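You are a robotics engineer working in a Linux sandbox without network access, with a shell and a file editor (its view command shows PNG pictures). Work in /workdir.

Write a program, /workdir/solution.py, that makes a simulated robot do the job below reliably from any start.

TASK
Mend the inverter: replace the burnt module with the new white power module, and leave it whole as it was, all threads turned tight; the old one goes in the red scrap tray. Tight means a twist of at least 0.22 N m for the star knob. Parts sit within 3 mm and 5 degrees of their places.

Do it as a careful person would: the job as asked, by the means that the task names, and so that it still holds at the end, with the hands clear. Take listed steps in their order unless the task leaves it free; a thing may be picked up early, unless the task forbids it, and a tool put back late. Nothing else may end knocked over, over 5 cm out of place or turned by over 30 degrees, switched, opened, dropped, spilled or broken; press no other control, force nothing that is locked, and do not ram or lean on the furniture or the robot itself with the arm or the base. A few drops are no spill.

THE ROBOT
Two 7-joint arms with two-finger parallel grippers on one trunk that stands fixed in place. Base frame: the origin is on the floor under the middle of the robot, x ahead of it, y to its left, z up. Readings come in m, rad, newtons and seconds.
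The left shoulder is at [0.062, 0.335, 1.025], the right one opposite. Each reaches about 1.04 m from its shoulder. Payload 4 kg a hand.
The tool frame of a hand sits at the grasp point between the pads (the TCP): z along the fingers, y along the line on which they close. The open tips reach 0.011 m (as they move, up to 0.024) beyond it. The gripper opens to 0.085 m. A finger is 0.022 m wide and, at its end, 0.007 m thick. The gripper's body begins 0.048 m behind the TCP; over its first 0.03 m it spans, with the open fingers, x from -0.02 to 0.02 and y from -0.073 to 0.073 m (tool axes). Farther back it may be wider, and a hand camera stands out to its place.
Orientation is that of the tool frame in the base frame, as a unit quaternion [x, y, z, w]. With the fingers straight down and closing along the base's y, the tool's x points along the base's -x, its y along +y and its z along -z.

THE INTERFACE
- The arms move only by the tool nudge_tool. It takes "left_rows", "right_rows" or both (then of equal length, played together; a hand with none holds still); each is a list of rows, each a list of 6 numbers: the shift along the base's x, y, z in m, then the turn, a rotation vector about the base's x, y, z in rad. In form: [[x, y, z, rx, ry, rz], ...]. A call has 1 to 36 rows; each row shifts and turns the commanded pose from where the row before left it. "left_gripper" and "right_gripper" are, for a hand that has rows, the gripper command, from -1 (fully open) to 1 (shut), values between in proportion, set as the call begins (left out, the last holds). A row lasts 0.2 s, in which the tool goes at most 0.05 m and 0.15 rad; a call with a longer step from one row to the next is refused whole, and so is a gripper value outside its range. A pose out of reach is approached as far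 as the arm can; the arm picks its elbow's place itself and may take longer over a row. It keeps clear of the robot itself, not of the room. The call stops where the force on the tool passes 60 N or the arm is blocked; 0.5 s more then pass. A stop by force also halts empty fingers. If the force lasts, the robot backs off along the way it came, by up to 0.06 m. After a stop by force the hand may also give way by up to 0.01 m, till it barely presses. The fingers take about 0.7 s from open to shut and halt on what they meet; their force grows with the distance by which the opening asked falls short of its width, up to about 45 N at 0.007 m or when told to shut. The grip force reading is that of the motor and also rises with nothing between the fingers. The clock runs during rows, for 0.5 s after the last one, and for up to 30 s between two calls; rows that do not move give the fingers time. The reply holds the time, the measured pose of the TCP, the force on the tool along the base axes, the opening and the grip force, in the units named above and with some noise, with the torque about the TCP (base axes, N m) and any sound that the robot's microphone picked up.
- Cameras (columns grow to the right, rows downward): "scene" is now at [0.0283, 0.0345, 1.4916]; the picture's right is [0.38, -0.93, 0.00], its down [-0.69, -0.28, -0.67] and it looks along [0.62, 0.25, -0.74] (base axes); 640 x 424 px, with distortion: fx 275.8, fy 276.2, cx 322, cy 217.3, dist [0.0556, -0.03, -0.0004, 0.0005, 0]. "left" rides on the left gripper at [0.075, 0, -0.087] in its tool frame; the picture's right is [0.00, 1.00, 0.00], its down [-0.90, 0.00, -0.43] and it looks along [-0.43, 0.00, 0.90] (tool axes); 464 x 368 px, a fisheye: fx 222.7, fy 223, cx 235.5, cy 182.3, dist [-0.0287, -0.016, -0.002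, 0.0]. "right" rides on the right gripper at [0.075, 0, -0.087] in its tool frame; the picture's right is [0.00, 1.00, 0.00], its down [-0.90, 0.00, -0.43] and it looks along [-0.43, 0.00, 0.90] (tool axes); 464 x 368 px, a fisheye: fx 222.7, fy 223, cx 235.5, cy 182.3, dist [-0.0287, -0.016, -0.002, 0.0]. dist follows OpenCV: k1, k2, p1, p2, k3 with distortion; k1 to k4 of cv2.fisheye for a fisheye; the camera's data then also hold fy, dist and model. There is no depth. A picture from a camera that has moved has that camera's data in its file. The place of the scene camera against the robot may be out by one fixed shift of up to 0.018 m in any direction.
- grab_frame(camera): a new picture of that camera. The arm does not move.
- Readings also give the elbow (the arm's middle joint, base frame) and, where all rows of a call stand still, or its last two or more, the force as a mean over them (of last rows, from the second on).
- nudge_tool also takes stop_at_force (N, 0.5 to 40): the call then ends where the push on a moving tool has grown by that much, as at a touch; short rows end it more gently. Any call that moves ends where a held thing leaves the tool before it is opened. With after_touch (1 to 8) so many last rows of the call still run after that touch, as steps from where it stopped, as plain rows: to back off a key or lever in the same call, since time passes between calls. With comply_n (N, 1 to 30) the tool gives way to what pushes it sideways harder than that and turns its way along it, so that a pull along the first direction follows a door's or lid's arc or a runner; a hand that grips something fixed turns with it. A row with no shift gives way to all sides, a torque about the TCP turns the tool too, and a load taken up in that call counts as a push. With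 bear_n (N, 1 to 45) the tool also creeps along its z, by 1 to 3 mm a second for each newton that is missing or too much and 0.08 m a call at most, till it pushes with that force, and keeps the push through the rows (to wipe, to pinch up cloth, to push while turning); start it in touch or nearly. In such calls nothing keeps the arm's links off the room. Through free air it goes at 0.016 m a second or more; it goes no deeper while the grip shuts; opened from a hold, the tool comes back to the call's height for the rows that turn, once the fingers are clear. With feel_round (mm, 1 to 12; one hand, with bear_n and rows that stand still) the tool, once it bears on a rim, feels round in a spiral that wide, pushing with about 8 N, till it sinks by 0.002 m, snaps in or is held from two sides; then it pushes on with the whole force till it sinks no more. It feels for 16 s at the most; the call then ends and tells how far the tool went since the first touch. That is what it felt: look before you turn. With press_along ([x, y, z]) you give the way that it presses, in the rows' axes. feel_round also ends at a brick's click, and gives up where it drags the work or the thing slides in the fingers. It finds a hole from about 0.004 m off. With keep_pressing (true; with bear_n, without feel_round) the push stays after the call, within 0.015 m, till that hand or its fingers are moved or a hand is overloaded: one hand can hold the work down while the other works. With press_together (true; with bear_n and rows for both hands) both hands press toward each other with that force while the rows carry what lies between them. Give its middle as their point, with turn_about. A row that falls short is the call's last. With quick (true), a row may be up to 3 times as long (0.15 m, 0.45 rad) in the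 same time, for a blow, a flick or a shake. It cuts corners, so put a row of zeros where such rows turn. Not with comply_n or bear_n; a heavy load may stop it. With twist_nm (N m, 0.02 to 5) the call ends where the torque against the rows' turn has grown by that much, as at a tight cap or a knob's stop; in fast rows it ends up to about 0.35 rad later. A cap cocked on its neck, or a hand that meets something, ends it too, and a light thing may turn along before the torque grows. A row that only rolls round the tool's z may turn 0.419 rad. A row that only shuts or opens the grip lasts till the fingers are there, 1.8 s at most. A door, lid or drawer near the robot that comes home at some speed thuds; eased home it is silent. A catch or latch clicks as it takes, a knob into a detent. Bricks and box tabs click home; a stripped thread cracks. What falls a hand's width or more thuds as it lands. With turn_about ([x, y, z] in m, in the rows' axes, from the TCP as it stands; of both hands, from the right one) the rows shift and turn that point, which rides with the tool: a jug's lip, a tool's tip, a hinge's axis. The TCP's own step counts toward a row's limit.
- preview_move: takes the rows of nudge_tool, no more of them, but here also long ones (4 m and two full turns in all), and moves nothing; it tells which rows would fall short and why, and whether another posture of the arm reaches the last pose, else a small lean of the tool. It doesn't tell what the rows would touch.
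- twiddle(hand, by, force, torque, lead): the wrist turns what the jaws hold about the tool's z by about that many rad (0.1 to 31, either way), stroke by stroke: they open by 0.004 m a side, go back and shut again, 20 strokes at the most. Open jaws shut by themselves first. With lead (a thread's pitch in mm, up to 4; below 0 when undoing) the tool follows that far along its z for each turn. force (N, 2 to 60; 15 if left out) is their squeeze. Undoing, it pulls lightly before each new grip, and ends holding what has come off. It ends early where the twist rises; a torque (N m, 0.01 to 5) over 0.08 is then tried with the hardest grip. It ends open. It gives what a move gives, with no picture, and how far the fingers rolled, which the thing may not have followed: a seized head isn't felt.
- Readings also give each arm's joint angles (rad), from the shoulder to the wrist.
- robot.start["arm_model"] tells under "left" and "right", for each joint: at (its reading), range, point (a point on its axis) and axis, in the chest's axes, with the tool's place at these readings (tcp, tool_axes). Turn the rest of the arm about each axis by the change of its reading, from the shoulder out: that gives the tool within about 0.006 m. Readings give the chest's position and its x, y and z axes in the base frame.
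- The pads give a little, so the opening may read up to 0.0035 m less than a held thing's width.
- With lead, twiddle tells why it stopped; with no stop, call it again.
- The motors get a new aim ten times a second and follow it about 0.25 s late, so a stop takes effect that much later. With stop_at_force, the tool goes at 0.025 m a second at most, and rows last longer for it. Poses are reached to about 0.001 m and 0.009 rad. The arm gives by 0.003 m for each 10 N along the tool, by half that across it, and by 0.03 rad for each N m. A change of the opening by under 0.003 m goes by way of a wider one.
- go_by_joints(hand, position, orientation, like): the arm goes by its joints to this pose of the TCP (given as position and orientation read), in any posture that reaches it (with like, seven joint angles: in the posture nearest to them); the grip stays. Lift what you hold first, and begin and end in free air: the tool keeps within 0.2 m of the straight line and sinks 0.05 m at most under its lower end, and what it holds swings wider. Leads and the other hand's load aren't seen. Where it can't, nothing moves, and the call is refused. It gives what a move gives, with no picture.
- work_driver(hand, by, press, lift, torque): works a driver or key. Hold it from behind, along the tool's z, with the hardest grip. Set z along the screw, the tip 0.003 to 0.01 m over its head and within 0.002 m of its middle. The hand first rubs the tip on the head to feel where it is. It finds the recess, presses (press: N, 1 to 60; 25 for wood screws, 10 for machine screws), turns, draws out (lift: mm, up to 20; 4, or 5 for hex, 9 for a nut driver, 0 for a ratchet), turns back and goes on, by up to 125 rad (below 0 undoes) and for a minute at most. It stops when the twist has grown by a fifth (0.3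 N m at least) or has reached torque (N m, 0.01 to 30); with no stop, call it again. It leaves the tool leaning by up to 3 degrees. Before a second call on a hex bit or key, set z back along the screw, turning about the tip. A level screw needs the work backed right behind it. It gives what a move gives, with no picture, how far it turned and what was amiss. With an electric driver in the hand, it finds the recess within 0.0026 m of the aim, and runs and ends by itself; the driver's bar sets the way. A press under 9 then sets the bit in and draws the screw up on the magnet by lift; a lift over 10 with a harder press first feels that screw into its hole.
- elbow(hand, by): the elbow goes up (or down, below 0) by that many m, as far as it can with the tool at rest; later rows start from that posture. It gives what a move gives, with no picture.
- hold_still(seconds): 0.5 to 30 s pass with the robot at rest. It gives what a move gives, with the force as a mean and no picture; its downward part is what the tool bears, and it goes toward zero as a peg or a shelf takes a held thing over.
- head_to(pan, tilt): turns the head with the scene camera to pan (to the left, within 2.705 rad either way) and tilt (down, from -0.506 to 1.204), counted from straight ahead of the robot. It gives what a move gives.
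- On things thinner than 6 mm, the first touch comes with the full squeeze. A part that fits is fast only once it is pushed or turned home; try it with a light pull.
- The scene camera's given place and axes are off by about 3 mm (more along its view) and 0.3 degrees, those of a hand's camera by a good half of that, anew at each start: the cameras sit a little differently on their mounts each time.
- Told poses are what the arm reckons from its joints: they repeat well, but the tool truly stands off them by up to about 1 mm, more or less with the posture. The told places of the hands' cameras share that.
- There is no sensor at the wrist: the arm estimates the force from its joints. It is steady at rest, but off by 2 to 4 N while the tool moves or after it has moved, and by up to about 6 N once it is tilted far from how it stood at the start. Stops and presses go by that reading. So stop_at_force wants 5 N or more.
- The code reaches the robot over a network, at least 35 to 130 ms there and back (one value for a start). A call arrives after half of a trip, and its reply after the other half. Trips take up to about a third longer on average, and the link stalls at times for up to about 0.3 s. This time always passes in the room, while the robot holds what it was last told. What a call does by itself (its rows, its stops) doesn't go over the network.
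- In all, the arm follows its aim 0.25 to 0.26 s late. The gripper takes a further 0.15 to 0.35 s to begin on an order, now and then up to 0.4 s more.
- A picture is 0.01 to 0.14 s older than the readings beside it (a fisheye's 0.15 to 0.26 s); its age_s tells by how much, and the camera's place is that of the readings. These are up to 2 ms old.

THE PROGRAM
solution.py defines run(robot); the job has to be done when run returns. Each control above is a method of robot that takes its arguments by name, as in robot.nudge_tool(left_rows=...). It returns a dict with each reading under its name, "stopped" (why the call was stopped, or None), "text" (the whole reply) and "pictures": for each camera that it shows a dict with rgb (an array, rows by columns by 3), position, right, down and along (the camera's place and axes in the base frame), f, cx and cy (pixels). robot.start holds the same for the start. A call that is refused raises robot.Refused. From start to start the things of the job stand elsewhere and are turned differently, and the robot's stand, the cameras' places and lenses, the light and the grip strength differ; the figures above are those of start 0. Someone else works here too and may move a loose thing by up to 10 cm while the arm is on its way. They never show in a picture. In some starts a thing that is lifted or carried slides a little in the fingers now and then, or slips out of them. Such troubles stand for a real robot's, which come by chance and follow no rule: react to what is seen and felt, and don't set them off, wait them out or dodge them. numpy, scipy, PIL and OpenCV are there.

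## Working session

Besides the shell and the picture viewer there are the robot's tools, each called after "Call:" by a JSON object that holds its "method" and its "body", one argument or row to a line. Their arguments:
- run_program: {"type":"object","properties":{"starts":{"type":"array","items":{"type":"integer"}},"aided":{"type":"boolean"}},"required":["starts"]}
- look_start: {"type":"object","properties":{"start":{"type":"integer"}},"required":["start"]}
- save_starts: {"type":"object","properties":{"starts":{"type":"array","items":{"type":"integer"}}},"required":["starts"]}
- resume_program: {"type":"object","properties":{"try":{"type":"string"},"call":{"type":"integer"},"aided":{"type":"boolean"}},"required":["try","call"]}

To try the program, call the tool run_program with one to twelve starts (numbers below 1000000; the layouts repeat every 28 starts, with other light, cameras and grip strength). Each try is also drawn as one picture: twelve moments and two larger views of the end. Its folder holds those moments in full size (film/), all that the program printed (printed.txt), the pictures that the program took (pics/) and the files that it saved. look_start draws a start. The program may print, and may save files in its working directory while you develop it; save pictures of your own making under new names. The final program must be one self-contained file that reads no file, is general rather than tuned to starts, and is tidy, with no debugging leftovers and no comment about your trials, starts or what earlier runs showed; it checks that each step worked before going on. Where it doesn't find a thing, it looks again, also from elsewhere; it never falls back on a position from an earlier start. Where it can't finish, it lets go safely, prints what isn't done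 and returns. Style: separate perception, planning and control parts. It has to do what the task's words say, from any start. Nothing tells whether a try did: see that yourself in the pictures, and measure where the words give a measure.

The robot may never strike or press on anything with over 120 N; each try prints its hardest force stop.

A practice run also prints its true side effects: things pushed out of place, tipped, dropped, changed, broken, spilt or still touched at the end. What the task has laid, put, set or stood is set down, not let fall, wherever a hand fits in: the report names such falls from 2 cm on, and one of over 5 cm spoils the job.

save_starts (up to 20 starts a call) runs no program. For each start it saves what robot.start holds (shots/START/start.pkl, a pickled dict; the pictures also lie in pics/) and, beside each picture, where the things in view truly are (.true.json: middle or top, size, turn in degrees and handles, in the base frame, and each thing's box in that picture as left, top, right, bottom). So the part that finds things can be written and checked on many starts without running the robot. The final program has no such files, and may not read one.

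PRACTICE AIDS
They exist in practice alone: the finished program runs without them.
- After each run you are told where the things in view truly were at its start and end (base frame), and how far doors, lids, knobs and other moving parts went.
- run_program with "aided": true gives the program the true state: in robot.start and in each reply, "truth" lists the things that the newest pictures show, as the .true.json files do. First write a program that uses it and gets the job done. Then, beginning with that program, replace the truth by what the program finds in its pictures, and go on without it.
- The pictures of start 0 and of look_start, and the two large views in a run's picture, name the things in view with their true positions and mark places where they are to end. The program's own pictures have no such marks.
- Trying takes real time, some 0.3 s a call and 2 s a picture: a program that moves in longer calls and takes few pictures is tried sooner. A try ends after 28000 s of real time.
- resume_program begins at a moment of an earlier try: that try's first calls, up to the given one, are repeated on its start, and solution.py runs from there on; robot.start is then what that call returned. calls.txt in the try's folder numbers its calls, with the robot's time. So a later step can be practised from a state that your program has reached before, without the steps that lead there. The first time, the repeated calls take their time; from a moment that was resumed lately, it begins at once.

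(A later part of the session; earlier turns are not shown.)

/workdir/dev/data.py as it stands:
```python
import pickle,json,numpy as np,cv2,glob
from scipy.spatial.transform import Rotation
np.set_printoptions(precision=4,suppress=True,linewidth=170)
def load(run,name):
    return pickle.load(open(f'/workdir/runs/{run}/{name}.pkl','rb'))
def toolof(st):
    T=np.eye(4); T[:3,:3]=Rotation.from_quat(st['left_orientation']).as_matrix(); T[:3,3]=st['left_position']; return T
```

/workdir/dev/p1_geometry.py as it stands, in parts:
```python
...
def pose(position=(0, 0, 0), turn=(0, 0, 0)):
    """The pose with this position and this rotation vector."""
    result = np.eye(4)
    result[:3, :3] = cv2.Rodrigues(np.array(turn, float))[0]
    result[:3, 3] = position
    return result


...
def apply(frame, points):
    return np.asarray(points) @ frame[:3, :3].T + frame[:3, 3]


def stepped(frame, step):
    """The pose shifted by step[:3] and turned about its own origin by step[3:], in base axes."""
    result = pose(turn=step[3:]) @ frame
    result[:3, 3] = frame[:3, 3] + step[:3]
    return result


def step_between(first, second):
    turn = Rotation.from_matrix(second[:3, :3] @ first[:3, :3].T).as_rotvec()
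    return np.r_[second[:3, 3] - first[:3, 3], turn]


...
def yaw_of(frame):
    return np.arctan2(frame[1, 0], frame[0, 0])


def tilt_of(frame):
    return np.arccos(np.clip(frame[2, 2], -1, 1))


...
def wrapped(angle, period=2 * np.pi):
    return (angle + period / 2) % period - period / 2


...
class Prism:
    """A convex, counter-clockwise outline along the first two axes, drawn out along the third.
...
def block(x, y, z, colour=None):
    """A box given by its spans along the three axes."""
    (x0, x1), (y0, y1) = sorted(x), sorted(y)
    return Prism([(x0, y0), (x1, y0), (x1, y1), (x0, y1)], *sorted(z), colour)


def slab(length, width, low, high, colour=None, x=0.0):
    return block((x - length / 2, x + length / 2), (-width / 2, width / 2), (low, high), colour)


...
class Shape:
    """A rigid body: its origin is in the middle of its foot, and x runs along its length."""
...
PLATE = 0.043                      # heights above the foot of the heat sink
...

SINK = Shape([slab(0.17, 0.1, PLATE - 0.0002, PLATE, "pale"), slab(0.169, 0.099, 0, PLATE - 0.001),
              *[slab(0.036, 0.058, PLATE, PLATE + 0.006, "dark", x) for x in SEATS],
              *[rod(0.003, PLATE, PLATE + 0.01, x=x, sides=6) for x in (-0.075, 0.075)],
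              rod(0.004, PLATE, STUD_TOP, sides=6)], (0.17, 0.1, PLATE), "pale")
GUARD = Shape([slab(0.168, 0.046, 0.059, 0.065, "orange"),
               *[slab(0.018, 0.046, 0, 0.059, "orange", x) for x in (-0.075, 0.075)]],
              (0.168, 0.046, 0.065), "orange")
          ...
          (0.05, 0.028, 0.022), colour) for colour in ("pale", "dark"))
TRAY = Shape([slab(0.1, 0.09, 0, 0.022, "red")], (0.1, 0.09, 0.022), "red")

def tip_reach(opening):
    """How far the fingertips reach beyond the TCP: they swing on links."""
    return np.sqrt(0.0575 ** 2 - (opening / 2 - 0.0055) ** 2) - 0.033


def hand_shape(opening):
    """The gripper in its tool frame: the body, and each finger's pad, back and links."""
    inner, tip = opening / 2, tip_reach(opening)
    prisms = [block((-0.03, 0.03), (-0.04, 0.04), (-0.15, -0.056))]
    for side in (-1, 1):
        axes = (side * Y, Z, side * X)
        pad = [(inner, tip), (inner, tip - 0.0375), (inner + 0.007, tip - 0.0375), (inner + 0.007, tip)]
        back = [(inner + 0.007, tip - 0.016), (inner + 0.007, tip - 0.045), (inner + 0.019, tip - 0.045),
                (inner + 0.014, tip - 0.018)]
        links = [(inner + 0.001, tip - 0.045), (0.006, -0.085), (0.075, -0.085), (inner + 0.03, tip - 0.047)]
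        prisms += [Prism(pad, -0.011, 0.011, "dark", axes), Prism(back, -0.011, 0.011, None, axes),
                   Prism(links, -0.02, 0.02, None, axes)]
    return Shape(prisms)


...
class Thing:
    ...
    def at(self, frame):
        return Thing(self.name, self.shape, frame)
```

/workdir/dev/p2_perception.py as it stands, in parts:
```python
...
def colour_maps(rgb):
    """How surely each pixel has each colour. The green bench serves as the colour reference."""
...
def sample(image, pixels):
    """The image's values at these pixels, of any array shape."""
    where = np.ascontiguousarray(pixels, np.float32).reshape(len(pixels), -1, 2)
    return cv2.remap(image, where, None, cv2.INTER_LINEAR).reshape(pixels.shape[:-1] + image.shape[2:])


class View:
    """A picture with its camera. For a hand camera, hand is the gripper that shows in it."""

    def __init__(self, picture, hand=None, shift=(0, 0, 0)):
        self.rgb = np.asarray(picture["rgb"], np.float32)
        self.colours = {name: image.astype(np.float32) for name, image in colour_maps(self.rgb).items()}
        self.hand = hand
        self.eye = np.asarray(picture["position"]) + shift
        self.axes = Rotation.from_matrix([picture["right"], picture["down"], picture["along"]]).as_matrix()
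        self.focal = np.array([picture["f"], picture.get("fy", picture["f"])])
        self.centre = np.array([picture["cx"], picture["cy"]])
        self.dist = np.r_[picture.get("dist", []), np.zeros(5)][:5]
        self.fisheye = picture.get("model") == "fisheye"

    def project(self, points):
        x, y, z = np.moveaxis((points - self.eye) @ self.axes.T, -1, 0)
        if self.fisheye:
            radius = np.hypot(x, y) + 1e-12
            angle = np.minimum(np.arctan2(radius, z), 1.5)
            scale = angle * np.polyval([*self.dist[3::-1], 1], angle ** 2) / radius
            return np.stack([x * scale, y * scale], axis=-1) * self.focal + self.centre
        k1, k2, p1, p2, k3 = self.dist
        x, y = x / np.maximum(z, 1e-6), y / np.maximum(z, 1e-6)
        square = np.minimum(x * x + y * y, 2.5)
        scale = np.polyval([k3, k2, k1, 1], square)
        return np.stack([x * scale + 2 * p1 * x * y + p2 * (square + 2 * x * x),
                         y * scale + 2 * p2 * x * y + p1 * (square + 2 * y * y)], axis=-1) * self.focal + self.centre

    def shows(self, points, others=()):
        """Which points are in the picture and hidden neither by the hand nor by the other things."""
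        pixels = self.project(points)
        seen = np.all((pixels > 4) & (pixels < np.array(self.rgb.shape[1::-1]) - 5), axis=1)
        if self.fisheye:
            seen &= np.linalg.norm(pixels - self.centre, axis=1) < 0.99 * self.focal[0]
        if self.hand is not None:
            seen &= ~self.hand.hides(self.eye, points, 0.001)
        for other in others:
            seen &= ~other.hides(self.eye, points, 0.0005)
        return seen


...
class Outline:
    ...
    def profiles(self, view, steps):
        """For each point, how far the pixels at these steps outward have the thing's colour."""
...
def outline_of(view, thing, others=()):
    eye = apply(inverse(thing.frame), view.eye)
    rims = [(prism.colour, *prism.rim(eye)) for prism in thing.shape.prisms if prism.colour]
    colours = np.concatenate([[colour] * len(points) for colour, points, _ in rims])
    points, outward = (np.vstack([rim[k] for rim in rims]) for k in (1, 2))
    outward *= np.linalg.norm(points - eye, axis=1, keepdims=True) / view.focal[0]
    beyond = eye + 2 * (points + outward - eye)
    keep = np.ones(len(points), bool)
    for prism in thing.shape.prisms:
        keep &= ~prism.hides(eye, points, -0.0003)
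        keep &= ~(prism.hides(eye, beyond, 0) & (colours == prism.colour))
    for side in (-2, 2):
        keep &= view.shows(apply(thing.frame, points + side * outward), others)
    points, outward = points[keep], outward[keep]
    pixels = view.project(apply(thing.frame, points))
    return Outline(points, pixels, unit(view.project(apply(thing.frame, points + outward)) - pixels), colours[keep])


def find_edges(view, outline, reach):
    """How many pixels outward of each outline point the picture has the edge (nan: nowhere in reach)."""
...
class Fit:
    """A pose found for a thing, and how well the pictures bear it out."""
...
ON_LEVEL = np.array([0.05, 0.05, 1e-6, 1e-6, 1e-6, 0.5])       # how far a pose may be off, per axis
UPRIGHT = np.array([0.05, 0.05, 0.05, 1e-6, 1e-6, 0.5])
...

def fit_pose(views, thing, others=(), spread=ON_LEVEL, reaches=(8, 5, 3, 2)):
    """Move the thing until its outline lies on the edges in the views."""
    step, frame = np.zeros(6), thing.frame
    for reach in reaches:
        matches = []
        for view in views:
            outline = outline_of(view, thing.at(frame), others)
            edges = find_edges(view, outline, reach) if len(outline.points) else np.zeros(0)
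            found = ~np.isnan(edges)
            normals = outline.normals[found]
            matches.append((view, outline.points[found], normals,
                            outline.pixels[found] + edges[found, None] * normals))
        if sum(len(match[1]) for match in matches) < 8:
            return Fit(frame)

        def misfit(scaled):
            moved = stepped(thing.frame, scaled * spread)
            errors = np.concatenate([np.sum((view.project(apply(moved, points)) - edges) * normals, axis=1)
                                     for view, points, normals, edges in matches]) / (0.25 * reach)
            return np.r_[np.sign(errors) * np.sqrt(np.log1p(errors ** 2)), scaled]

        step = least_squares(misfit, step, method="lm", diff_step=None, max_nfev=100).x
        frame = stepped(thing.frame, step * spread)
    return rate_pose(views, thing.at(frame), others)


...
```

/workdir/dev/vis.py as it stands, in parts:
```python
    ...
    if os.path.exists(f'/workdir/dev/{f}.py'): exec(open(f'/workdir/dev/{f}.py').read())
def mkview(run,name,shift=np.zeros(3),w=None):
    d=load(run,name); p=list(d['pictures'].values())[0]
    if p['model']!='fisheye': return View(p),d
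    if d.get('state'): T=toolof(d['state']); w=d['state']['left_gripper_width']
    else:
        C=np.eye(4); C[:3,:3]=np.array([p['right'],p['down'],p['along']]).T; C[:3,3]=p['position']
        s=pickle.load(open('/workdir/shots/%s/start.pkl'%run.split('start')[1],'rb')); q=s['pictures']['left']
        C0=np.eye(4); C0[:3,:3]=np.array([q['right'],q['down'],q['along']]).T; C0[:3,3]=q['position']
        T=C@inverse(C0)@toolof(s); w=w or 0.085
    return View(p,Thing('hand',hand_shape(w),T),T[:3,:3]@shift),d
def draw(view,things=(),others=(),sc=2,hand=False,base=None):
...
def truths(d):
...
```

View /tmp/a.png

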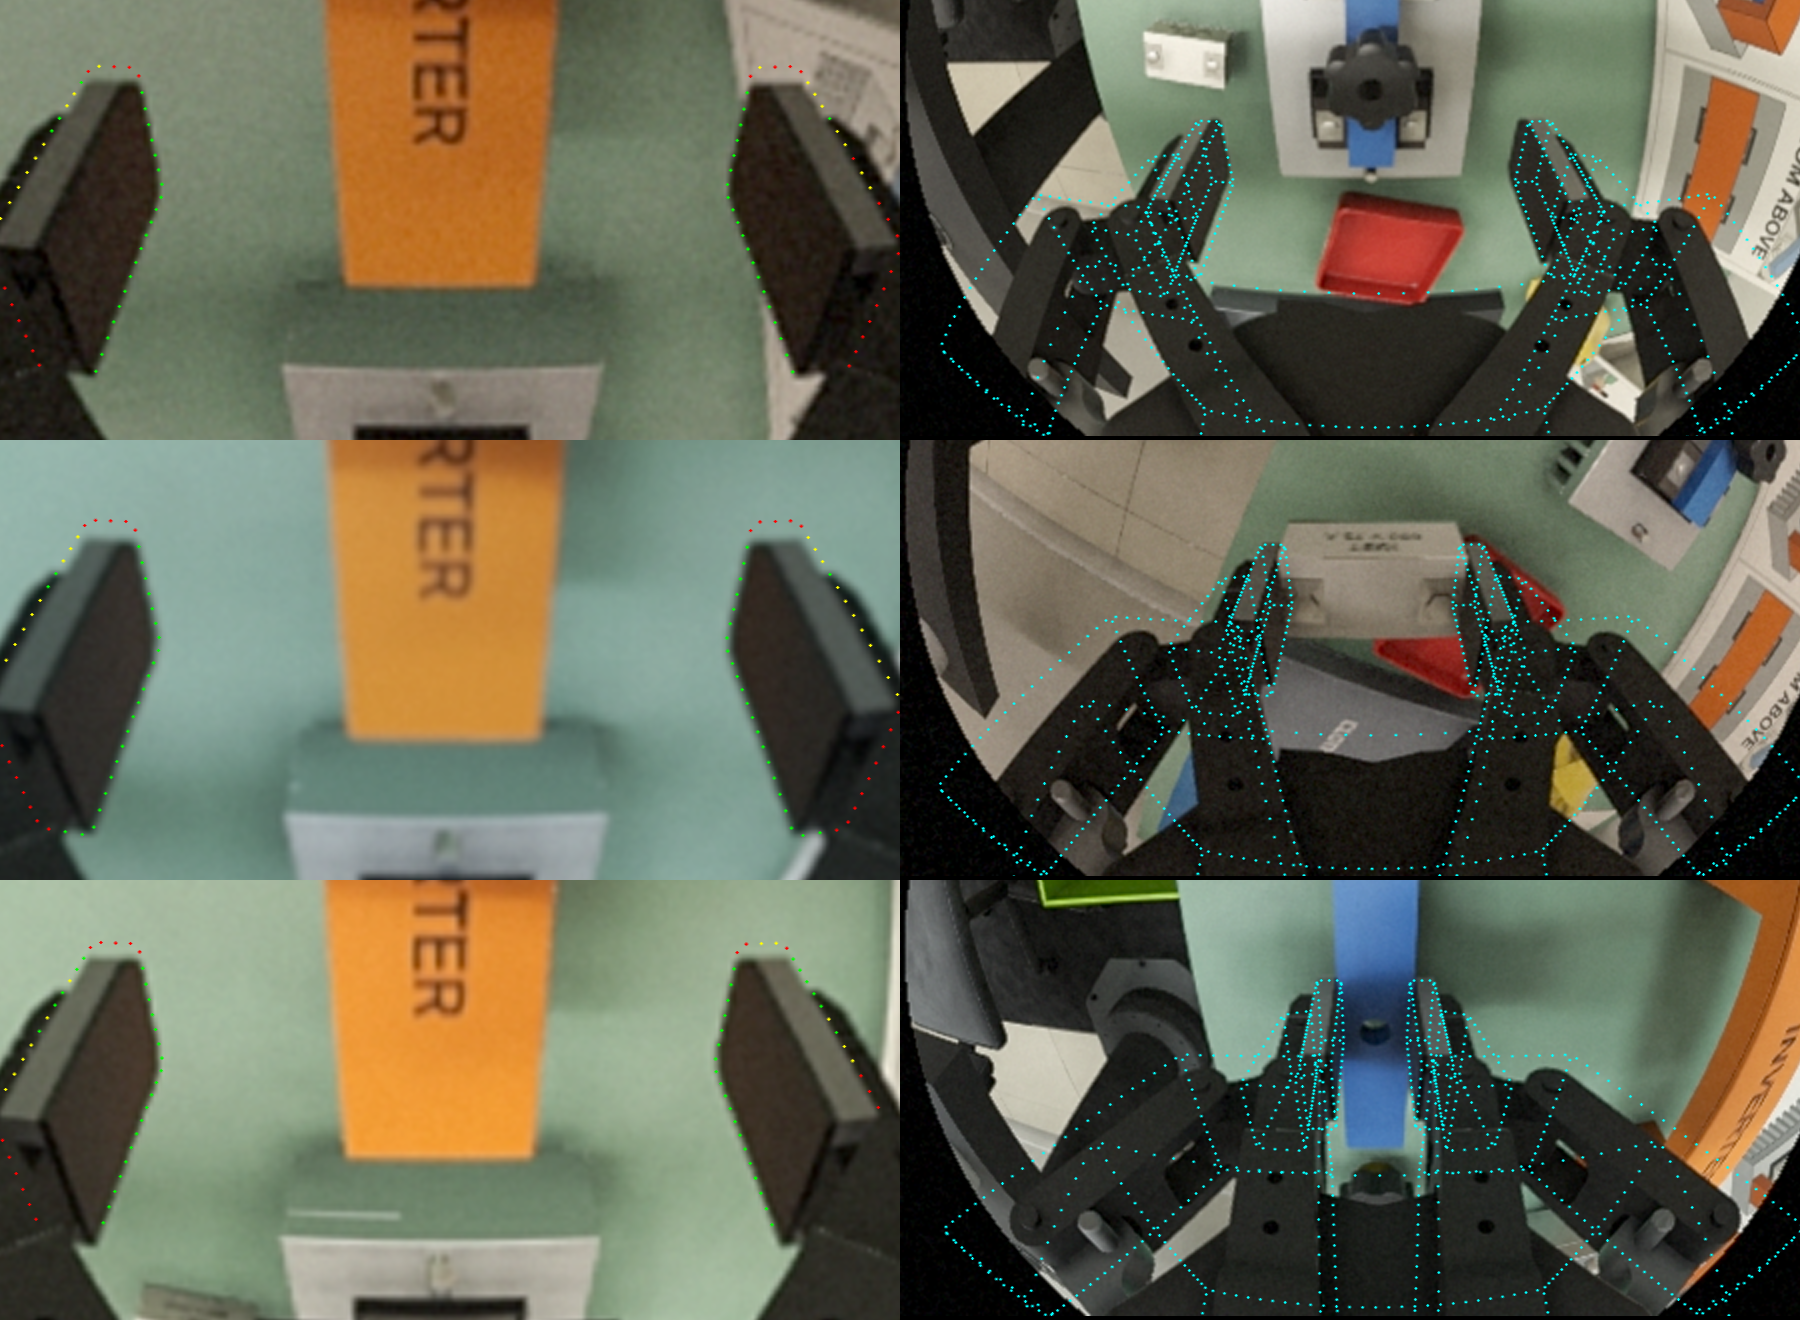

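```bash
cd /workdir && cat > /tmp/t3.py <<'E'
exec(open('/workdir/dev/vis.py').read())
def setmount(v,m):
    if not hasattr(v,'eye0'): v.eye0=v.eye.copy(); v.axes0=v.axes.copy()
    R=v.hand.frame[:3,:3]; v.eye=v.eye0+R@m[:3]; v.axes=v.axes0@Rotation.from_rotvec(R@m[3:6]).as_matrix().T
res={}
for s in (1,2,5,7,9,11,23):
    r=f'014_start{s}'; items=[]
    for n in ('v0','v1','v2','v3','v5'):
        v,d=mkview(r,n); T=truths(d)
        for t in T:
            if (t.name=='guard' and n!='v5') or (t.name=='heat sink' and n=='v5'): items.append((v,t,[x for x in T if x is not t],n))
    m=np.zeros(9)
    for reach in (8,5,3,2,2):
        M=[]
        for v,t,o,n in items:
            setmount(v,m); ol=outline_of(v,t.at(pose([*m[6:8],0])@t.frame),o); e=find_edges(v,ol,reach); k=~np.isnan(e)&(ol.colours!='dark')
            M.append((v,apply(t.frame,ol.points[k]),ol.normals[k],ol.pixels[k]+e[k,None]*ol.normals[k]))
        def f(m):
            out=[]
            for v,p,nn,q in M:
                setmount(v,m); out.append(np.sum((v.project(p+[*m[6:8],0])-q)*nn,1)+m[8]*1000)
            return np.concatenate(out)
        R=least_squares(f,m,loss='cauchy',f_scale=0.25*reach,x_scale=1e-3); m=R.x
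    print(s,'mount',np.round(m[:3]*1e3,2),'rot deg',np.round(np.degrees(m[3:6]),2),'off',np.round(m[6:8]*1e3,2),'edge bias px',round(m[8]*1e3,2),'rms',np.round(1.48*np.median(abs(R.fun)),2))
    res[s]=m
pickle.dump(res,open('/tmp/mounts.pkl','wb'))
E
time python3 /tmp/t3.py
```

```text
1 mount [-2.95 -1.39 -4.23] rot deg [-0.26  0.34 -0.27] off [-0.14 -1.17] edge bias px 0.28 rms 0.35
2 mount [ 1.4  -0.96  0.27] rot deg [-0.36 -0.11 -0.04] off [-0.37 -0.84] edge bias px -0.02 rms 0.32
5 mount [-0.55  0.14  0.15] rot deg [ 0.18 -0.03  0.01] off [0.36 0.73] edge bias px -0.06 rms 0.26
7 mount [-0.64  0.28  0.26] rot deg [-0.04  0.25 -0.1 ] off [ 1.87 -1.14] edge bias px 0.08 rms 0.33
9 mount [ 2.52 -0.79 -2.6 ] rot deg [-0.21 -0.34 -0.11] off [-0.56 -0.02] edge bias px 0.04 rms 0.26
11 mount [ 1.06  0.01 -3.42] rot deg [-0.35 -0.48 -0.03] off [-0.43  0.3 ] edge bias px -0.16 rms 0.29
23 mount [-0.06  0.77 -6.4 ] rot deg [-0.03 -0.15 -0.06] off [-0.17 -0.62] edge bias px 0.09 rms 0.25
real	0m2.769s
user	0m2.801s
sys	0m0.113s
```

```bash
cd /workdir && cat > /tmp/t4.py <<'E'
exec(open('/workdir/dev/vis.py').read())
from scipy.sparse import lil_matrix
def setmount(v,m):
    if not hasattr(v,'eye0'): v.eye0=v.eye.copy(); v.axes0=v.axes.copy(); v.tool=v.hand.frame
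    R=v.tool[:3,:3]; v.eye=v.eye0+R@m[:3]; v.axes=v.axes0@Rotation.from_rotvec(R@m[3:6]).as_matrix().T
S=(1,2,5,7,9,11,23); D={}
m0=pickle.load(open('/tmp/mounts.pkl','rb'))
for s in S:
    r=f'014_start{s}'; items=[]; pads=[]
    for n in ('v0','v1','v2','v3','v5'):
        v,d=mkview(r,n); T=truths(d)
        for t in T:
            if (t.name=='guard' and n!='v5') or (t.name=='heat sink' and n=='v5'): items.append((v,t,[x for x in T if x is not t],n))
    for n in ('v3','v4','v5'):
        v,d=mkview(r,n); setmount(v,np.zeros(6)); v.hand=None; pads.append(v)
    D[s]=(items,pads)
x=np.r_[np.concatenate([m0[s][:8] for s in S]),0,0,0]
def warp(p,g):
    q=p.copy(); q[:,0]*=1+g[0]/0.011; q[:,1]+=np.sign(q[:,1])*g[1]; q[:,2]+=g[2]; return q
for reach in (5,4,3,2,2):
    M=[]
    for i,s in enumerate(S):
        m=x[8*i:8*i+8]; g=x[-3:]
        for v,t,o,n in D[s][0]:
            setmount(v,m); ol=outline_of(v,t.at(pose([*m[6:8],0])@t.frame),o); e=find_edges(v,ol,reach); k=~np.isnan(e)&(ol.colours!='dark')
            M.append((i,0,v,apply(t.frame,ol.points[k]),ol.normals[k],ol.pixels[k]+e[k,None]*ol.normals[k]))
        for v in D[s][1]:
            setmount(v,m); ol=outline_of(v,Thing('h',hand_shape(.085),v.tool)); P=ol.points
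            ol.pixels=v.project(apply(v.tool,warp(P,g)))
            e=find_edges(v,ol,reach); k=~np.isnan(e)&((P[:,2]>0.0105)|((P[:,0]<-0.01)&(P[:,2]>-0.024)))
            M.append((i,1,v,P[k],ol.normals[k],ol.pixels[k]+e[k,None]*ol.normals[k]))
    def f(x,split=False):
        out=[]
        for i,kind,v,p,nn,q in M:
            m=x[8*i:8*i+8]; setmount(v,m)
            out.append(np.sum((v.project(apply(v.tool,warp(p,x[-3:])) if kind else p+[*m[6:8],0])-q)*nn,1))
        return out if split else np.concatenate(out)
    R=least_squares(f,x,loss='cauchy',f_scale=0.25*reach,x_scale=1e-3,max_nfev=15); x=R.x
for i,s in enumerate(S):
    m=x[8*i:8*i+8]; print(s,'mount',np.round(m[:3]*1e3,2),'rot deg',np.round(np.degrees(m[3:6]),2),'off',np.round(m[6:8]*1e3,2))
print('pad',x[-3:]*1e3)
for (i,kind,v,p,nn,q),e in zip(M,f(x,True)):
    if kind:
        a=(p[:,2]>0.0105)&(p[:,0]>0.0105); b=(p[:,2]>0.0105)&~a; c=~a&~b
        print(S[i],[ (int(k.sum()),round(float(np.median(e[k])),2)) for k in (a&(p[:,1]<0),a&(p[:,1]>0),b&(p[:,1]<0),b&(p[:,1]>0),c&(p[:,1]<0),c&(p[:,1]>0)) if k.any()])
pickle.dump({s:x[8*i:8*i+8] for i,s in enumerate(S)},open('/tmp/mounts2.pkl','wb'))
E
time python3 /tmp/t4.py
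```

```text
1 mount [-1.87 -0.76 -2.4 ] rot deg [-0.11 -0.01 -0.28] off [-0.01 -1.09]
2 mount [ 1.46 -0.42  0.31] rot deg [-0.24 -0.13 -0.04] off [-0.24 -0.82]
5 mount [-1.54 -0.09 -0.45] rot deg [0.13 0.23 0.01] off [0.31 0.61]
7 mount [ 0.49 -0.51  0.79] rot deg [-0.22 -0.04 -0.08] off [ 1.66 -0.94]
9 mount [ 1.98  0.62 -2.68] rot deg [ 0.12 -0.22 -0.12] off [-0.26 -0.11]
11 mount [-0.08  1.05 -4.5 ] rot deg [-0.11 -0.16 -0.05] off [-0.2  0.2]
23 mount [ 0.46  1.46 -5.71] rot deg [ 0.12 -0.31 -0.05] off [-0.02 -0.58]
pad [-1.3901 -0.6117 -2.1796]
1 [(3, 0.4), (3, 0.5), (8, 0.36), (8, -0.01), (12, 0.31), (12, -0.12)]
1 [(3, 0.04), (3, 0.07), (8, 0.21), (8, -0.44), (12, 0.07), (12, -0.37)]
1 [(3, 0.12), (3, 0.74), (8, -0.29), (8, 0.07), (12, -0.54), (12, 0.09)]
2 [(3, 0.52), (3, 0.26), (8, 0.52), (8, 0.42), (12, 0.38), (11, -0.1)]
2 [(3, -0.01), (3, 0.03), (8, -0.59), (8, -0.08), (12, -0.61), (12, 0.13)]
2 [(3, -0.06), (3, -0.04), (8, 0.03), (8, -0.71), (12, 0.24), (12, -0.55)]
5 [(3, -0.29), (3, 0.69), (8, 0.22), (8, 0.33), (12, 0.3), (11, 0.3)]
5 [(3, -0.44), (3, -0.34), (8, -0.07), (8, -0.01), (12, 0.22), (12, 0.06)]
5 [(3, -0.1), (3, 0.02), (8, -0.4), (8, 0.25), (12, -0.44), (12, 0.03)]
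7 [(3, -0.19), (3, 0.63), (8, -0.58), (8, 0.68), (12, -0.19), (10, 0.34)]
7 [(3, -0.1), (3, 0.11), (8, -1.18), (8, -0.2), (12, -0.78), (12, -0.01)]
7 [(3, -0.39), (3, 0.04), (8, -0.76), (8, -0.64), (12, -0.23), (11, -0.43)]
9 [(3, 0.29), (3, 0.2), (8, 0.69), (8, 0.19), (12, 0.48), (12, 0.21)]
9 [(3, -0.02), (3, -0.57), (8, 0.09), (8, -1.02), (12, 0.09), (12, -0.66)]
9 [(3, -0.81), (3, -1.56), (8, 0.02), (8, -1.14), (12, 0.42), (11, -0.23)]
11 [(3, 0.24), (3, 0.28), (8, 0.38), (8, 0.52), (12, 0.34), (12, 0.49)]
11 [(3, -0.14), (3, -0.38), (8, 0.11), (8, -0.48), (12, 0.13), (12, -0.13)]
11 [(3, 0.1), (3, -0.41), (8, 0.14), (8, -0.71), (12, 0.3), (12, -0.38)]
23 [(3, 0.16), (3, 0.63), (8, 0.67), (8, 0.03), (12, 0.45), (11, 0.32)]
23 [(3, 0.37), (3, 0.09), (8, 0.09), (8, -0.29), (12, -0.51), (12, -0.22)]
23 [(3, 1.16), (3, -0.5), (8, 0.1), (8, -0.68), (12, 0.11), (12, -0.44)]
real	0m8.304s
user	0m10.591s
sys	0m0.349s
```

```bash
cd /workdir
python3 - <<'E'
s=open('/workdir/dev/p1_geometry.py').read()
s=s.replace('''Prism(pad, -0.011, 0.011, "dark", axes), Prism(back, -0.011, 0.011, None, axes),
                   Prism(links, -0.02, 0.02, None, axes)]
    return Shape(prisms)
''','''Prism(outline, -half, half, None, axes)
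                   for outline, half in ((pad, 0.011), (back, 0.011), (links, 0.02))]
    return Shape(prisms)


def pad_faces(opening):
    """The rubber faces of the two pads, which serve to calibrate the hand's camera."""
    inner, tip = opening / 2 - 0.0006, tip_reach(opening) - 0.0022
    prisms = []
    for side in (-1, 1):
        prisms += [block((-0.0096, 0.0096), (side * inner, side * (inner + 0.007)), (tip - 0.035, tip), "dark"),
                   block((0, 0.02), (side * inner, side * (inner + 0.02)), (tip - 0.06, tip - 0.004))]
    return Shape(prisms)
''')
open('/workdir/dev/p1_geometry.py','w').write(s)
s=open('/workdir/dev/p2_perception.py').read()
a=s.index('class View:'); b=s.index('    def project(self')
s=s[:a]+'''class View:
    """A picture with its camera. For a hand's camera, also the tool's pose and the opening."""

    def __init__(self, picture, tool=None, opening=None):
        self.rgb = np.asarray(picture["rgb"], np.float32)
        self.colours = {name: image.astype(np.float32) for name, image in colour_maps(self.rgb).items()}
        self.tool, self.opening = tool, opening
        self.hand = None if tool is None else Thing("hand", hand_shape(opening), tool)
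        self.eye = self.told_eye = np.asarray(picture["position"])
        self.axes = self.told_axes = Rotation.from_matrix(
            [picture["right"], picture["down"], picture["along"]]).as_matrix()
        self.focal = np.array([picture["f"], picture.get("fy", picture["f"])])
        self.centre = np.array([picture["cx"], picture["cy"]])
        self.dist = np.r_[picture.get("dist", []), np.zeros(5)][:5]
        self.fisheye = picture.get("model") == "fisheye"

    def remount(self, error):
        """Allow for the camera sitting off its told place by this shift and turn, in tool axes."""
        shift, turn = error.reshape(2, 3) @ self.tool[:3, :3].T
        self.eye, self.axes = self.told_eye + shift, self.told_axes @ pose(turn=-turn)[:3, :3]
        return self

'''+s[b:]
s=s.replace('''    def shows(self, points, others=()):
        """Which points are in the picture and hidden neither by the hand nor by the other things."""''','''    def shows(self, points, others=(), past_hand=True):
        """Which points are in the picture and hidden neither by the hand nor by the other things."""''').replace("if self.hand is not None:\n            seen","if self.hand and past_hand:\n            seen")
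s=s.replace("keep &= view.shows(apply(thing.frame, points + side * outward), others)","keep &= view.shows(apply(thing.frame, points + side * outward), others, thing.name != \"pads\")")
a=s.index('def fit_pose(')
s=s[:a]+'''def edge_misfit(view, thing, others, reach):
    """Match the outline to the picture. Gives the errors as a function of the thing's pose."""
    outline = outline_of(view, thing, others)
    edges = find_edges(view, outline, reach) if len(outline.points) else np.zeros(0)
    found = ~np.isnan(edges)
    points, normals = outline.points[found], outline.normals[found]
    targets = outline.pixels[found] + edges[found, None] * normals

    def errors(frame):
        off = np.sum((view.project(apply(frame, points)) - targets) * normals, axis=1) / (0.25 * reach)
        return np.sign(off) * np.sqrt(np.log1p(off ** 2))      # so that stray edges count little
    return errors


def fit_pose(views, thing, others=(), spread=ON_LEVEL, reaches=(8, 5, 3, 2)):
    """Move the thing until its outline lies on the edges in the views."""
    step, frame = np.zeros(6), thing.frame
    for reach in reaches:
        misfits = [edge_misfit(view, thing.at(frame), others, reach) for view in views]

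        def errors(scaled):
            moved = stepped(thing.frame, scaled * spread)
            return np.concatenate([scaled, *[misfit(moved) for misfit in misfits]])

        step = least_squares(errors, step, method="lm", max_nfev=100).x
        frame = stepped(thing.frame, step * spread)
    return rate_pose(views, thing.at(frame), others)


def rate_pose(views, thing, others=()):
    confirmed, refuted = [], []
    for view in views:
        outline = outline_of(view, thing, others)
        if len(outline.points):
            confirmed += list(np.abs(find_edges(view, outline, 2)) < 1.2)
            refuted += list(outline.profiles(view, np.array([-1.0, -2.0, -3.0])).max(axis=1) < 0.3)
    return Fit(thing.frame, np.mean(confirmed), np.mean(refuted), len(refuted)) if refuted else Fit(thing.frame)


def calibrate(views, thing):
    """The camera's error on its mount and the thing's pose, from views all round it and of the pads."""
    spread = np.r_[0.002, 0.002, 0.004, 0.003, 0.003, 0.003, UPRIGHT]
    values = np.zeros(12)
    for reach in (8, 6, 4, 3, 2, 2):
        misfits = []
        for view in views:
            view.remount((values * spread)[:6])
            misfits.append((edge_misfit(view, thing.at(stepped(thing.frame, (values * spread)[6:])), (), reach),
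                            edge_misfit(view, Thing("pads", pad_faces(view.opening), view.tool), (), reach)))

        def errors(scaled):
            mount, step = np.split(scaled * spread, 2)
            result = [scaled]
            for view, (of_thing, of_pads) in zip(views, misfits):
                view.remount(mount)
                result += [0.5 * of_thing(stepped(thing.frame, step)), of_pads(view.tool)]
            return np.concatenate(result)

        values = least_squares(errors, values, method="lm", max_nfev=200).x
    mount, step = np.split(values * spread, 2)
    return mount, rate_pose([view.remount(mount) for view in views], thing.at(stepped(thing.frame, step)))


def level_grid(centre, radius, cell):
    steps = np.arange(-radius, radius + cell / 2, cell)
    return centre + np.stack(np.meshgrid(steps, steps, [0.0], indexing="ij"), axis=-1)[:, :, 0]


def likely_spots(view, thing, others, radius):
    """Places within radius of the thing where a patch of its colour and size stands out."""
    length, width, height = thing.shape.size
    cell = 0.004
    grid = level_grid(apply(thing.frame, 0.7 * height * Z), radius + length, cell)
    seen = view.shows(grid.reshape(-1, 3), others).reshape(grid.shape[:2])
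    colour = sample(view.colours[thing.shape.colour], view.project(grid)) * seen
    scale = 0.3 * np.sqrt(length * width) / cell
    contrast = ndimage.gaussian_filter(colour, scale) - ndimage.gaussian_filter(colour, 2.5 * scale)
    peaks = (contrast == ndimage.maximum_filter(contrast, int(3 * scale))) & (contrast > 0.1)
    spots = grid[peaks][np.argsort(-contrast[peaks])]
    spots = spots - (apply(thing.frame, 0.7 * height * Z) - thing.frame[:3, 3])
    return [spot for spot in spots if np.linalg.norm(spot - thing.frame[:3, 3]) < radius][:5]


def rough_poses(view, thing, spot):
    """The turns about the vertical, and shifts from the spot, at which the outline matches best."""
    length, width, height = thing.shape.size
    colour = cv2.GaussianBlur(view.colours[thing.shape.colour], (0, 0), 1.2)
    shifts = level_grid(np.zeros(3), 0.25 * length, 0.025 * length).reshape(-1, 3)
    middle = spot + 0.7 * height * Z
    offsets = (view.project(middle + shifts) - view.project(middle))[:, None]
    period = thing.shape.period if tilt_of(thing.frame) < 0.1 else 2 * np.pi
    rated = []
    for yaw in np.arange(0, period, np.pi / 24):
        frame = stepped(thing.frame, np.r_[spot - thing.frame[:3, 3], yaw * Z])
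        outline = outline_of(view, thing.at(frame))
        if len(outline.points) > 10:
            pixels, normals = outline.pixels[::2] + offsets, 2 * outline.normals[::2]
            drop = np.mean(sample(colour, pixels - normals) - sample(colour, pixels + normals), axis=1)
            rated.append((drop.max(), pose(shifts[np.argmax(drop)]) @ frame))
    return sorted(rated, key=lambda pair: -pair[0])[:2]


def search(views, thing, others, radius, spread=ON_LEVEL):
    """The best fit for the thing within radius of its given place, turned any way about the vertical."""
    fits = [Fit(thing.frame)]
    for view in views:
        rough = [pair for spot in likely_spots(view, thing, others, radius) for pair in rough_poses(view, thing, spot)]
        for _, frame in sorted(rough, key=lambda pair: -pair[0])[:3]:
            fits.append(fit_pose(views, thing.at(frame), others, spread))
    return max(fits, key=lambda fit: fit.score)
'''
open('/workdir/dev/p2_perception.py','w').write(s)
s=open('/workdir/dev/vis.py').read()
s=s.replace("shift=np.zeros(3)","mount=np.zeros(6)").replace("return View(p,Thing('hand',hand_shape(w),T),T[:3,:3]@shift),d","return View(p,T,w).remount(mount),d")
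open('/workdir/dev/vis.py','w').write(s)
E
cat > /tmp/t5.py <<'E'
exec(open('/workdir/dev/vis.py').read())
import time
m2=pickle.load(open('/tmp/mounts2.pkl','rb')); out={}
def err(f,t):
    e=step_between(t.frame,f.frame); return f'{np.round(e[:3]*1e3,1)} {np.degrees(wrapped(yaw_of(f.frame)-yaw_of(t.frame),t.shape.period)):.2f} c{f.confirmed:.2f} r{f.refuted:.2f} n{f.count}'
for s in (1,2,5,7,9,11,23):
    r=f'014_start{s}'; V=[mkview(r,n) for n in ('v0','v1','v2','v3')]; T={t.name:t for _,d in V for t in truths(d)}; V=[v for v,_ in V]
    t0=time.time(); g=search(V[:1],T['guard'].at(pose([.64,.36,.79])),[],0.2,UPRIGHT); t1=time.time()
    m,f=calibrate(V,T['guard'].at(g.frame)); t2=time.time()
    print(s,'first',err(g,T['guard']),'| mount err',np.round((m-m2[s][:6])[:3]*1e3,2),np.round(np.degrees((m-m2[s][:6])[3:]),2),'guard',err(f,T['guard']),'off',np.round(m2[s][6:]*1e3,1),f'{t1-t0:.1f} {t2-t1:.1f}s')
    out[s]=m
    z=f.frame[2,3]-PLATE; oth=[T['guard'],T['heat sink']]
    for n in ('tray','white'):
        t0=time.time()
        for k in (0,1,2):
            q=search(V[k:k+1],T[n].at(pose([.665,.335,z])),oth,0.35); print('    ',n,k,err(q,T[n]),end='')
        print(f' {time.time()-t0:.1f}s')
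pickle.dump(out,open('/tmp/mounts3.pkl','wb'))
E
time python3 /tmp/t5.py
```

```text
1 first [-2.  -1.2 -2.2] -0.26 c0.79 r0.01 n190 | mount err [0.04 0.73 0.7 ] [0.11 0.01 0.2 ] guard [ 0.1 -1.3 -0.6] -0.16 c0.86 r0.01 n685 off [-0.  -1.1] 0.3 0.5s
     tray 0 [ 0.5 -4.  -0.6] 3.48 c0.64 r0.04 n144     tray 1 [-0.3 -3.6 -0.6] 0.15 c0.91 r0.04 n118     tray 2 [ 0.2 -3.2 -0.6] -2.10 c0.69 r0.04 n144 0.8s
     white 0 [-0.1 -1.3 -0.6] 1.28 c0.81 r0.00 n70     white 1 [333.2  -0.7  -0.6] 82.13 c0.61 r0.00 n54     white 2 [-160.5  285.8   -0.6] -27.89 c0.90 r0.00 n21 0.9s
2 first [ 0.6 -1.7  0.7] 0.08 c0.76 r0.02 n190 | mount err [-0.31 -0.06  0.93] [ 0.05  0.09 -0.09] guard [-0.2 -1.  -1. ] 0.10 c0.86 r0.01 n701 off [-0.2 -0.8] 0.2 0.6s
     tray 0 [ 2.2  0.7 -1. ] 0.22 c0.54 r0.14 n122     tray 1 [-0.2 -2.4 -1. ] 1.81 c0.72 r0.06 n122     tray 2 [ 2.4 -3.2 -1. ] 0.11 c0.56 r0.08 n144 0.7s
     white 0 [ 1.  -1.3 -1. ] -0.77 c0.73 r0.08 n62     white 1 [ 0.4 -1.  -1. ] 0.28 c0.83 r0.16 n70     white 2 [ 1.2 -2.3 -1. ] 1.44 c0.89 r0.00 n70 1.1s
5 first [-0.5  1.2  0.6] 0.05 c0.76 r0.02 n190 | mount err [-0.38 -0.28  0.13] [-0.1   0.07 -0.01] guard [0.3 0.5 0.1] 0.01 c0.86 r0.01 n684 off [0.3 0.6] 0.3 1.1s
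     tray 0 [4.1 3.2 0.1] 2.01 c0.55 r0.22 n122     tray 1 [ 0.5 -0.8  0.1] 2.31 c0.54 r0.07 n123     tray 2 [ 1.9 -1.6  0.1] 0.12 c0.60 r0.05 n144 0.8s
     white 0 [261.5 265.9   0.1] 62.82 c0.95 r0.00 n20     white 1 [-104.2  -76.3    0.1] -30.15 c0.84 r0.00 n32     white 2 [-0.3  0.   0.1] -0.23 c0.92 r0.08 n64 1.0s
7 first [ 2.1 -2.   1.5] 0.07 c0.75 r0.03 n190 | mount err [-0.14  0.14  0.4 ] [0.04 0.02 0.02] guard [ 1.7 -1.1 -0.1] -0.03 c0.86 r0.01 n685 off [ 1.7 -0.9] 0.3 0.6s
     tray 0 [ 6.1  0.4 -0.1] -1.00 c0.55 r0.13 n123     tray 1 [ 2.2 -4.2 -0.1] 2.74 c0.60 r0.09 n124     tray 2 [ 2.8 -5.3 -0.1] -0.97 c0.63 r0.06 n144 0.8s
     white 0 [222.1 -60.6  -0.1] -14.59 c0.96 r0.00 n24     white 1 [ 1.8 -0.9 -0.1] -1.43 c0.68 r0.02 n59     white 2 [219.1 -57.8  -0.1] -12.97 c0.71 r0.00 n65 1.1s
9 first [ 0.3 -0.4 -2.2] -0.06 c0.76 r0.01 n190 | mount err [-0.08 -0.27  0.79] [-0.05  0.02 -0.08] guard [-0.3 -0.1 -0.5] 0.11 c0.86 r0.01 n701 off [-0.3 -0.1] 0.3 0.5s
     tray 0 [ 2.5  2.6 -0.5] -0.12 c0.55 r0.16 n122     tray 1 [-1.3 -1.2 -0.5] -0.22 c0.52 r0.06 n122     tray 2 [ 2.2 -1.7 -0.5] 0.02 c0.47 r0.08 n144 0.7s
     white 0 [ 0.3 -1.1 -0.5] 0.49 c0.95 r0.00 n64     white 1 [-258.1  -39.6   -0.5] -64.54 c0.69 r0.00 n32     white 2 [275.  -21.1  -0.5] -9.36 c0.65 r0.00 n34 1.1s
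11 first [-1.4 -1.2 -4. ] 0.09 c0.76 r0.02 n190 | mount err [-0.19 -0.47  0.54] [-0.04  0.04 -0.18] guard [-0.3  0.4 -0.5] 0.21 c0.85 r0.01 n668 off [-0.2  0.2] 0.3 0.5s
     tray 0 [ 1.2 -7.2 -0.5] 0.74 c0.44 r0.17 n144     tray 1 [-0.5  0.5 -0.5] 3.27 c0.67 r0.07 n111     tray 2 [ 1.7 -1.7 -0.5] 0.59 c0.67 r0.05 n141 0.8s
     white 0 [-0.7 -0.5 -0.5] 0.40 c1.00 r0.00 n70     white 1 [ 335.5 -112.1   -0.5] -66.28 c0.49 r0.00 n55     white 2 [ 336.3 -121.1   -0.5] -67.74 c0.82 r0.00 n33 1.1s
23 first [-1.1 -1.5 -5.6] -0.08 c0.79 r0.01 n190 | mount err [-0.38 -0.25  0.3 ] [-0.03  0.11 -0.09] guard [-0.  -0.6 -0.5] 0.09 c0.85 r0.01 n667 off [-0.  -0.6] 0.3 0.5s
     tray 0 [ 3.   0.3 -0.5] -0.26 c0.59 r0.10 n117     tray 1 [-0.7 -2.7 -0.5] -0.31 c0.68 r0.02 n124     tray 2 [ 2.4 -2.5 -0.5] 0.16 c0.54 r0.06 n144 0.8s
     white 0 [ 64.3 179.6  -0.5] 26.67 c0.93 r0.00 n30     white 1 [-0.  -0.3 -0.5] 0.33 c0.80 r0.01 n70     white 2 [ 0.5  1.1 -0.5] 0.65 c1.00 r0.00 n70 1.0s
real	0m20.172s
user	0m29.052s
sys	0m0.213s
```

```bash
cd /workdir && cat > /tmp/t6.py <<'E'
exec(open('/workdir/dev/vis.py').read())
m3=pickle.load(open('/tmp/mounts3.pkl','rb'))
ims=[]
v,d=mkview('014_start5','v0',m3[5]); T=truths(d); ims.append(draw(v,[t for t in T if t.name in('guard','tray')],sc=5)[430:1050,380:1650])
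V=[mkview('008_start0',n,w=.04) for n in ('d7','d9')]
for v,d in V[1:]:
    g=[t for t in truths(d) if t.name=='guard'][0]; f=fit_pose([v],g,spread=UPRIGHT); ims.append(draw(v,[g.at(f.frame)],sc=4)[400:1020,1400:])
cv2.imwrite('/tmp/a.png',np.hstack(ims))
E
python3 /tmp/t6.py
```

```text
(no output)
```

View /tmp/a.png

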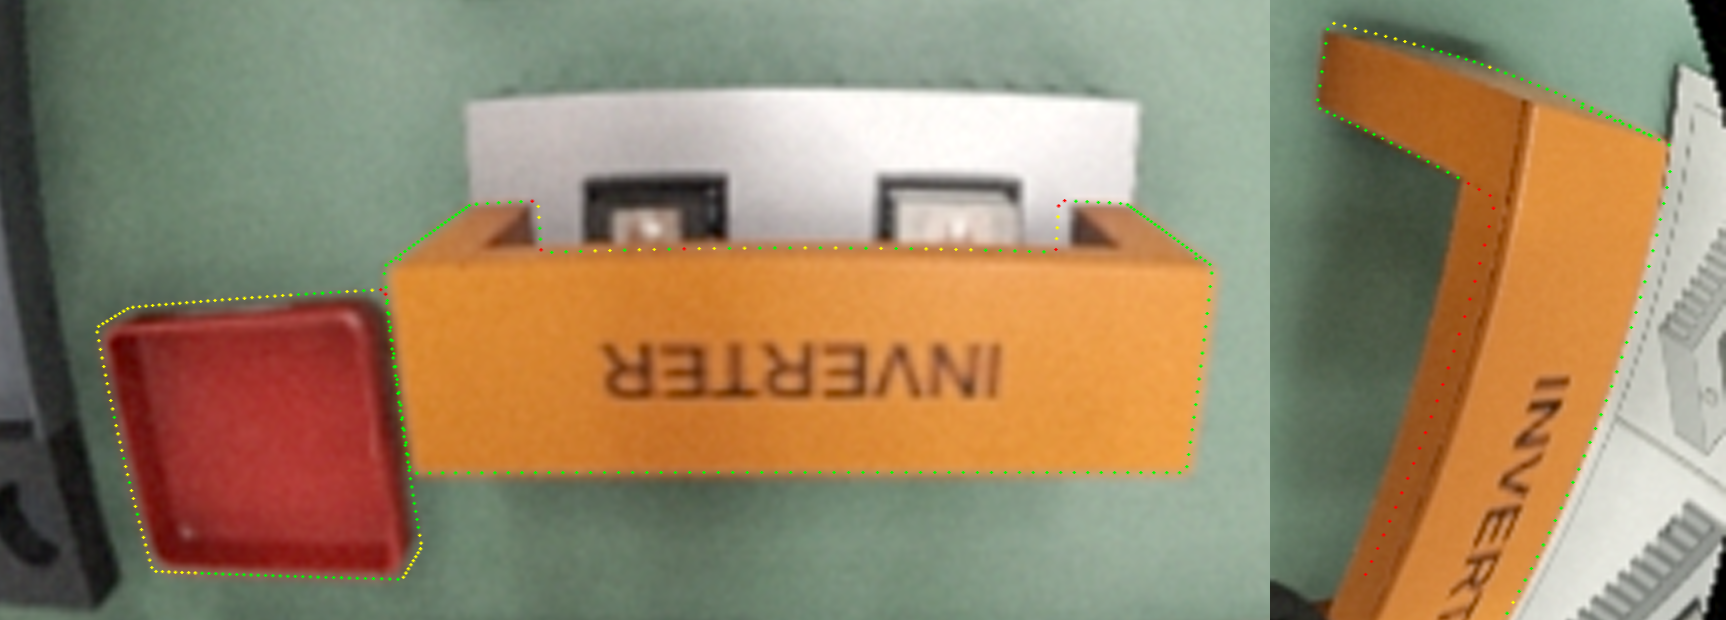

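```bash
cd /workdir && cat > /tmp/t7.py <<'E'
exec(open('/workdir/dev/vis.py').read())
from scipy.optimize import minimize
m3=pickle.load(open('/tmp/mounts3.pkl','rb'))
def cost(data,shape,spread=ON_LEVEL):
    c=[]
    for V,t,o in data:
        t=Thing('x',shape,t.frame); f=fit_pose(V,t,o,spread,reaches=(3,2))
        for v in V:
            ol=outline_of(v,t.at(f.frame),o); e=np.nan_to_num(find_edges(v,ol,3),nan=3); c+=list(np.log1p((e/.5)**2))
    return np.mean(c)
def descend(name,data,mk,x,spread=ON_LEVEL,steps=(.002,.001,.0005,.00025)):
    x=np.array(x,float); best=cost(data,mk(*x),spread); print(name,'start',best)
    for st in steps:
        for rep in range(2):
            for i in range(len(x)):
                for s in (1,-1):
                    y=x.copy(); y[i]+=s*st; c=cost(data,mk(*y),spread)
                    if c<best: best,x=c,y; break
    print(name,np.round(x*1e3,2),best)
G=[];Tr=[];Sk=[];Mo=[]
for s in (5,9,11):
    r=f'014_start{s}'; V={n:mkview(r,n,m3[s]) for n in ('v0','v1','v2','v3','v5','m0','m1')}; T={t.name:t for n in('v0','v1','v2') for t in truths(V[n][1])}; V={n:v for n,(v,_) in V.items()}
    G.append(([V['v0'],V['v2'],V['v3']],T['guard'],[])); Tr.append(([V['v0'],V['v1'],V['v2']],T['tray'],[T['guard'],T['heat sink']]))
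    T['knob']=Thing('knob',KNOB,pose([.665,T['guard'].frame[1,3],.815],np.pi/2*Z))
    Sk.append(([V['v5'],V['m0']],T['heat sink'],[T[k] for k in ('good','burnt','bar','knob')])); Mo.append(([V['m0'],V['m1']],T['white'],[T['heat sink']]))
descend('guard',G,lambda L,W,sk,leg:Shape([slab(L,W,sk,.065,'orange'),*[slab(leg,W,0,sk,'orange',x*(L-leg)/2) for x in (-1,1)]]),[.168,.046,.052,.015])
def rr(L,W,lo,hi,c=.004): return Prism([(L/2,W/2-c),(L/2-c,W/2),(c-L/2,W/2),(-L/2,W/2-c),(-L/2,c-W/2),(c-L/2,-W/2),(L/2-c,-W/2),(L/2,c-W/2)],lo,hi,'red')
descend('tray',Tr,lambda L,W,h,d:Shape([rr(L,W,h-.003,h),rr(L-d,W-d,0,h-.003)]),[.098,.088,.022,.006])
descend('sink',Sk,lambda L,W,a,b,h:Shape([slab(L,W,PLATE-.0002,PLATE,'pale'),*[slab(a,b,PLATE,PLATE+h,'dark',x) for x in SEATS],*SINK.prisms[4:]]),[.17,.1,.036,.058,.006])
descend('module',Mo,lambda L,W,h:Shape([slab(L,W,0,h,'pale'),*WHITE_MODULE.prisms[1:]]),[.05,.028,.022])
E
time python3 /tmp/t7.py
```

```text
guard start 0.5766500933882867
guard [167.75  46.    50.    15.5 ] 0.5263593207272477
tray start 0.9490528316059471
tray [97.5  87.75 18.5   0.25] 0.6204140367450042
sink start 0.5744429482274722
sink [169.    99.75  35.5   57.     7.25] 0.43384145725015416
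module start 0.8903983345552323
module [49.75 26.   23.5 ] 0.6133894462337035
real	0m40.670s
user	0m40.656s
sys	0m0.180s
```

```bash
cd /workdir && python3 - <<'E'
s=open('/workdir/dev/p1_geometry.py').read()
s=s.replace('slab(0.168, 0.046, 0.059, 0.065, "orange")','slab(0.168, 0.046, 0.05, 0.065, "orange")').replace('slab(0.018, 0.046, 0, 0.059, "orange", x) for x in (-0.075, 0.075)','slab(0.016, 0.046, 0, 0.05, "orange", x) for x in (-0.076, 0.076)')
s=s.replace('slab(0.17, 0.1, PLATE - 0.0002, PLATE, "pale"), slab(0.169, 0.099, 0, PLATE - 0.001)','slab(0.1695, 0.0998, PLATE - 0.0002, PLATE, "pale"), slab(0.169, 0.099, 0, PLATE - 0.001)').replace('slab(0.036, 0.058, PLATE, PLATE + 0.006, "dark", x)','slab(0.0355, 0.0573, PLATE, PLATE + 0.0065, "dark", x)')
s=s.replace('slab(0.1, 0.09, 0, 0.022, "red")','slab(0.0975, 0.0875, 0, 0.02, "red")')
open('/workdir/dev/p1_geometry.py','w').write(s)
E
cat > /tmp/t6.py <<'E'
exec(open('/workdir/dev/vis.py').read())
m3=pickle.load(open('/tmp/mounts3.pkl','rb'))
ims=[]
for s in (5,7,11):
  for n in ('m1','m2' if s==11 else 'm5'):
    v,d=mkview(f'014_start{s}',n,m3[s]); t=[t for t in truths(d) if t.name=='white'][0]; f=fit_pose([v],t)
    print(s,n,np.round(step_between(t.frame,f.frame)*1e3,1),f.confirmed,f.count)
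    ims.append(draw(v,[t.at(f.frame)],sc=6)[150*6:265*6,180*6:295*6])
grid(ims,3,'/tmp/a.png')
E
python3 /tmp/t6.py
```

```text
5 m1 [ 0.6 -0.1 -0.  -0.   0.   7. ] 0.9 70
5 m5 [  0.    0.5  -0.   -0.   -0.  -26.8] 0.8 50
7 m1 [  1.8  -0.3  -0.    0.    0.  -14.3] 0.9714285714285714 70
7 m5 [  0.6  -0.5  -0.    0.    0.  -21.9] 0.8269230769230769 52
11 m1 [-0.4 -0.4 -0.  -0.  -0.  -8.8] 0.7714285714285715 70
11 m2 [-0.3 -1.3 -0.  -0.  -0.   5.9] 0.6 50
```

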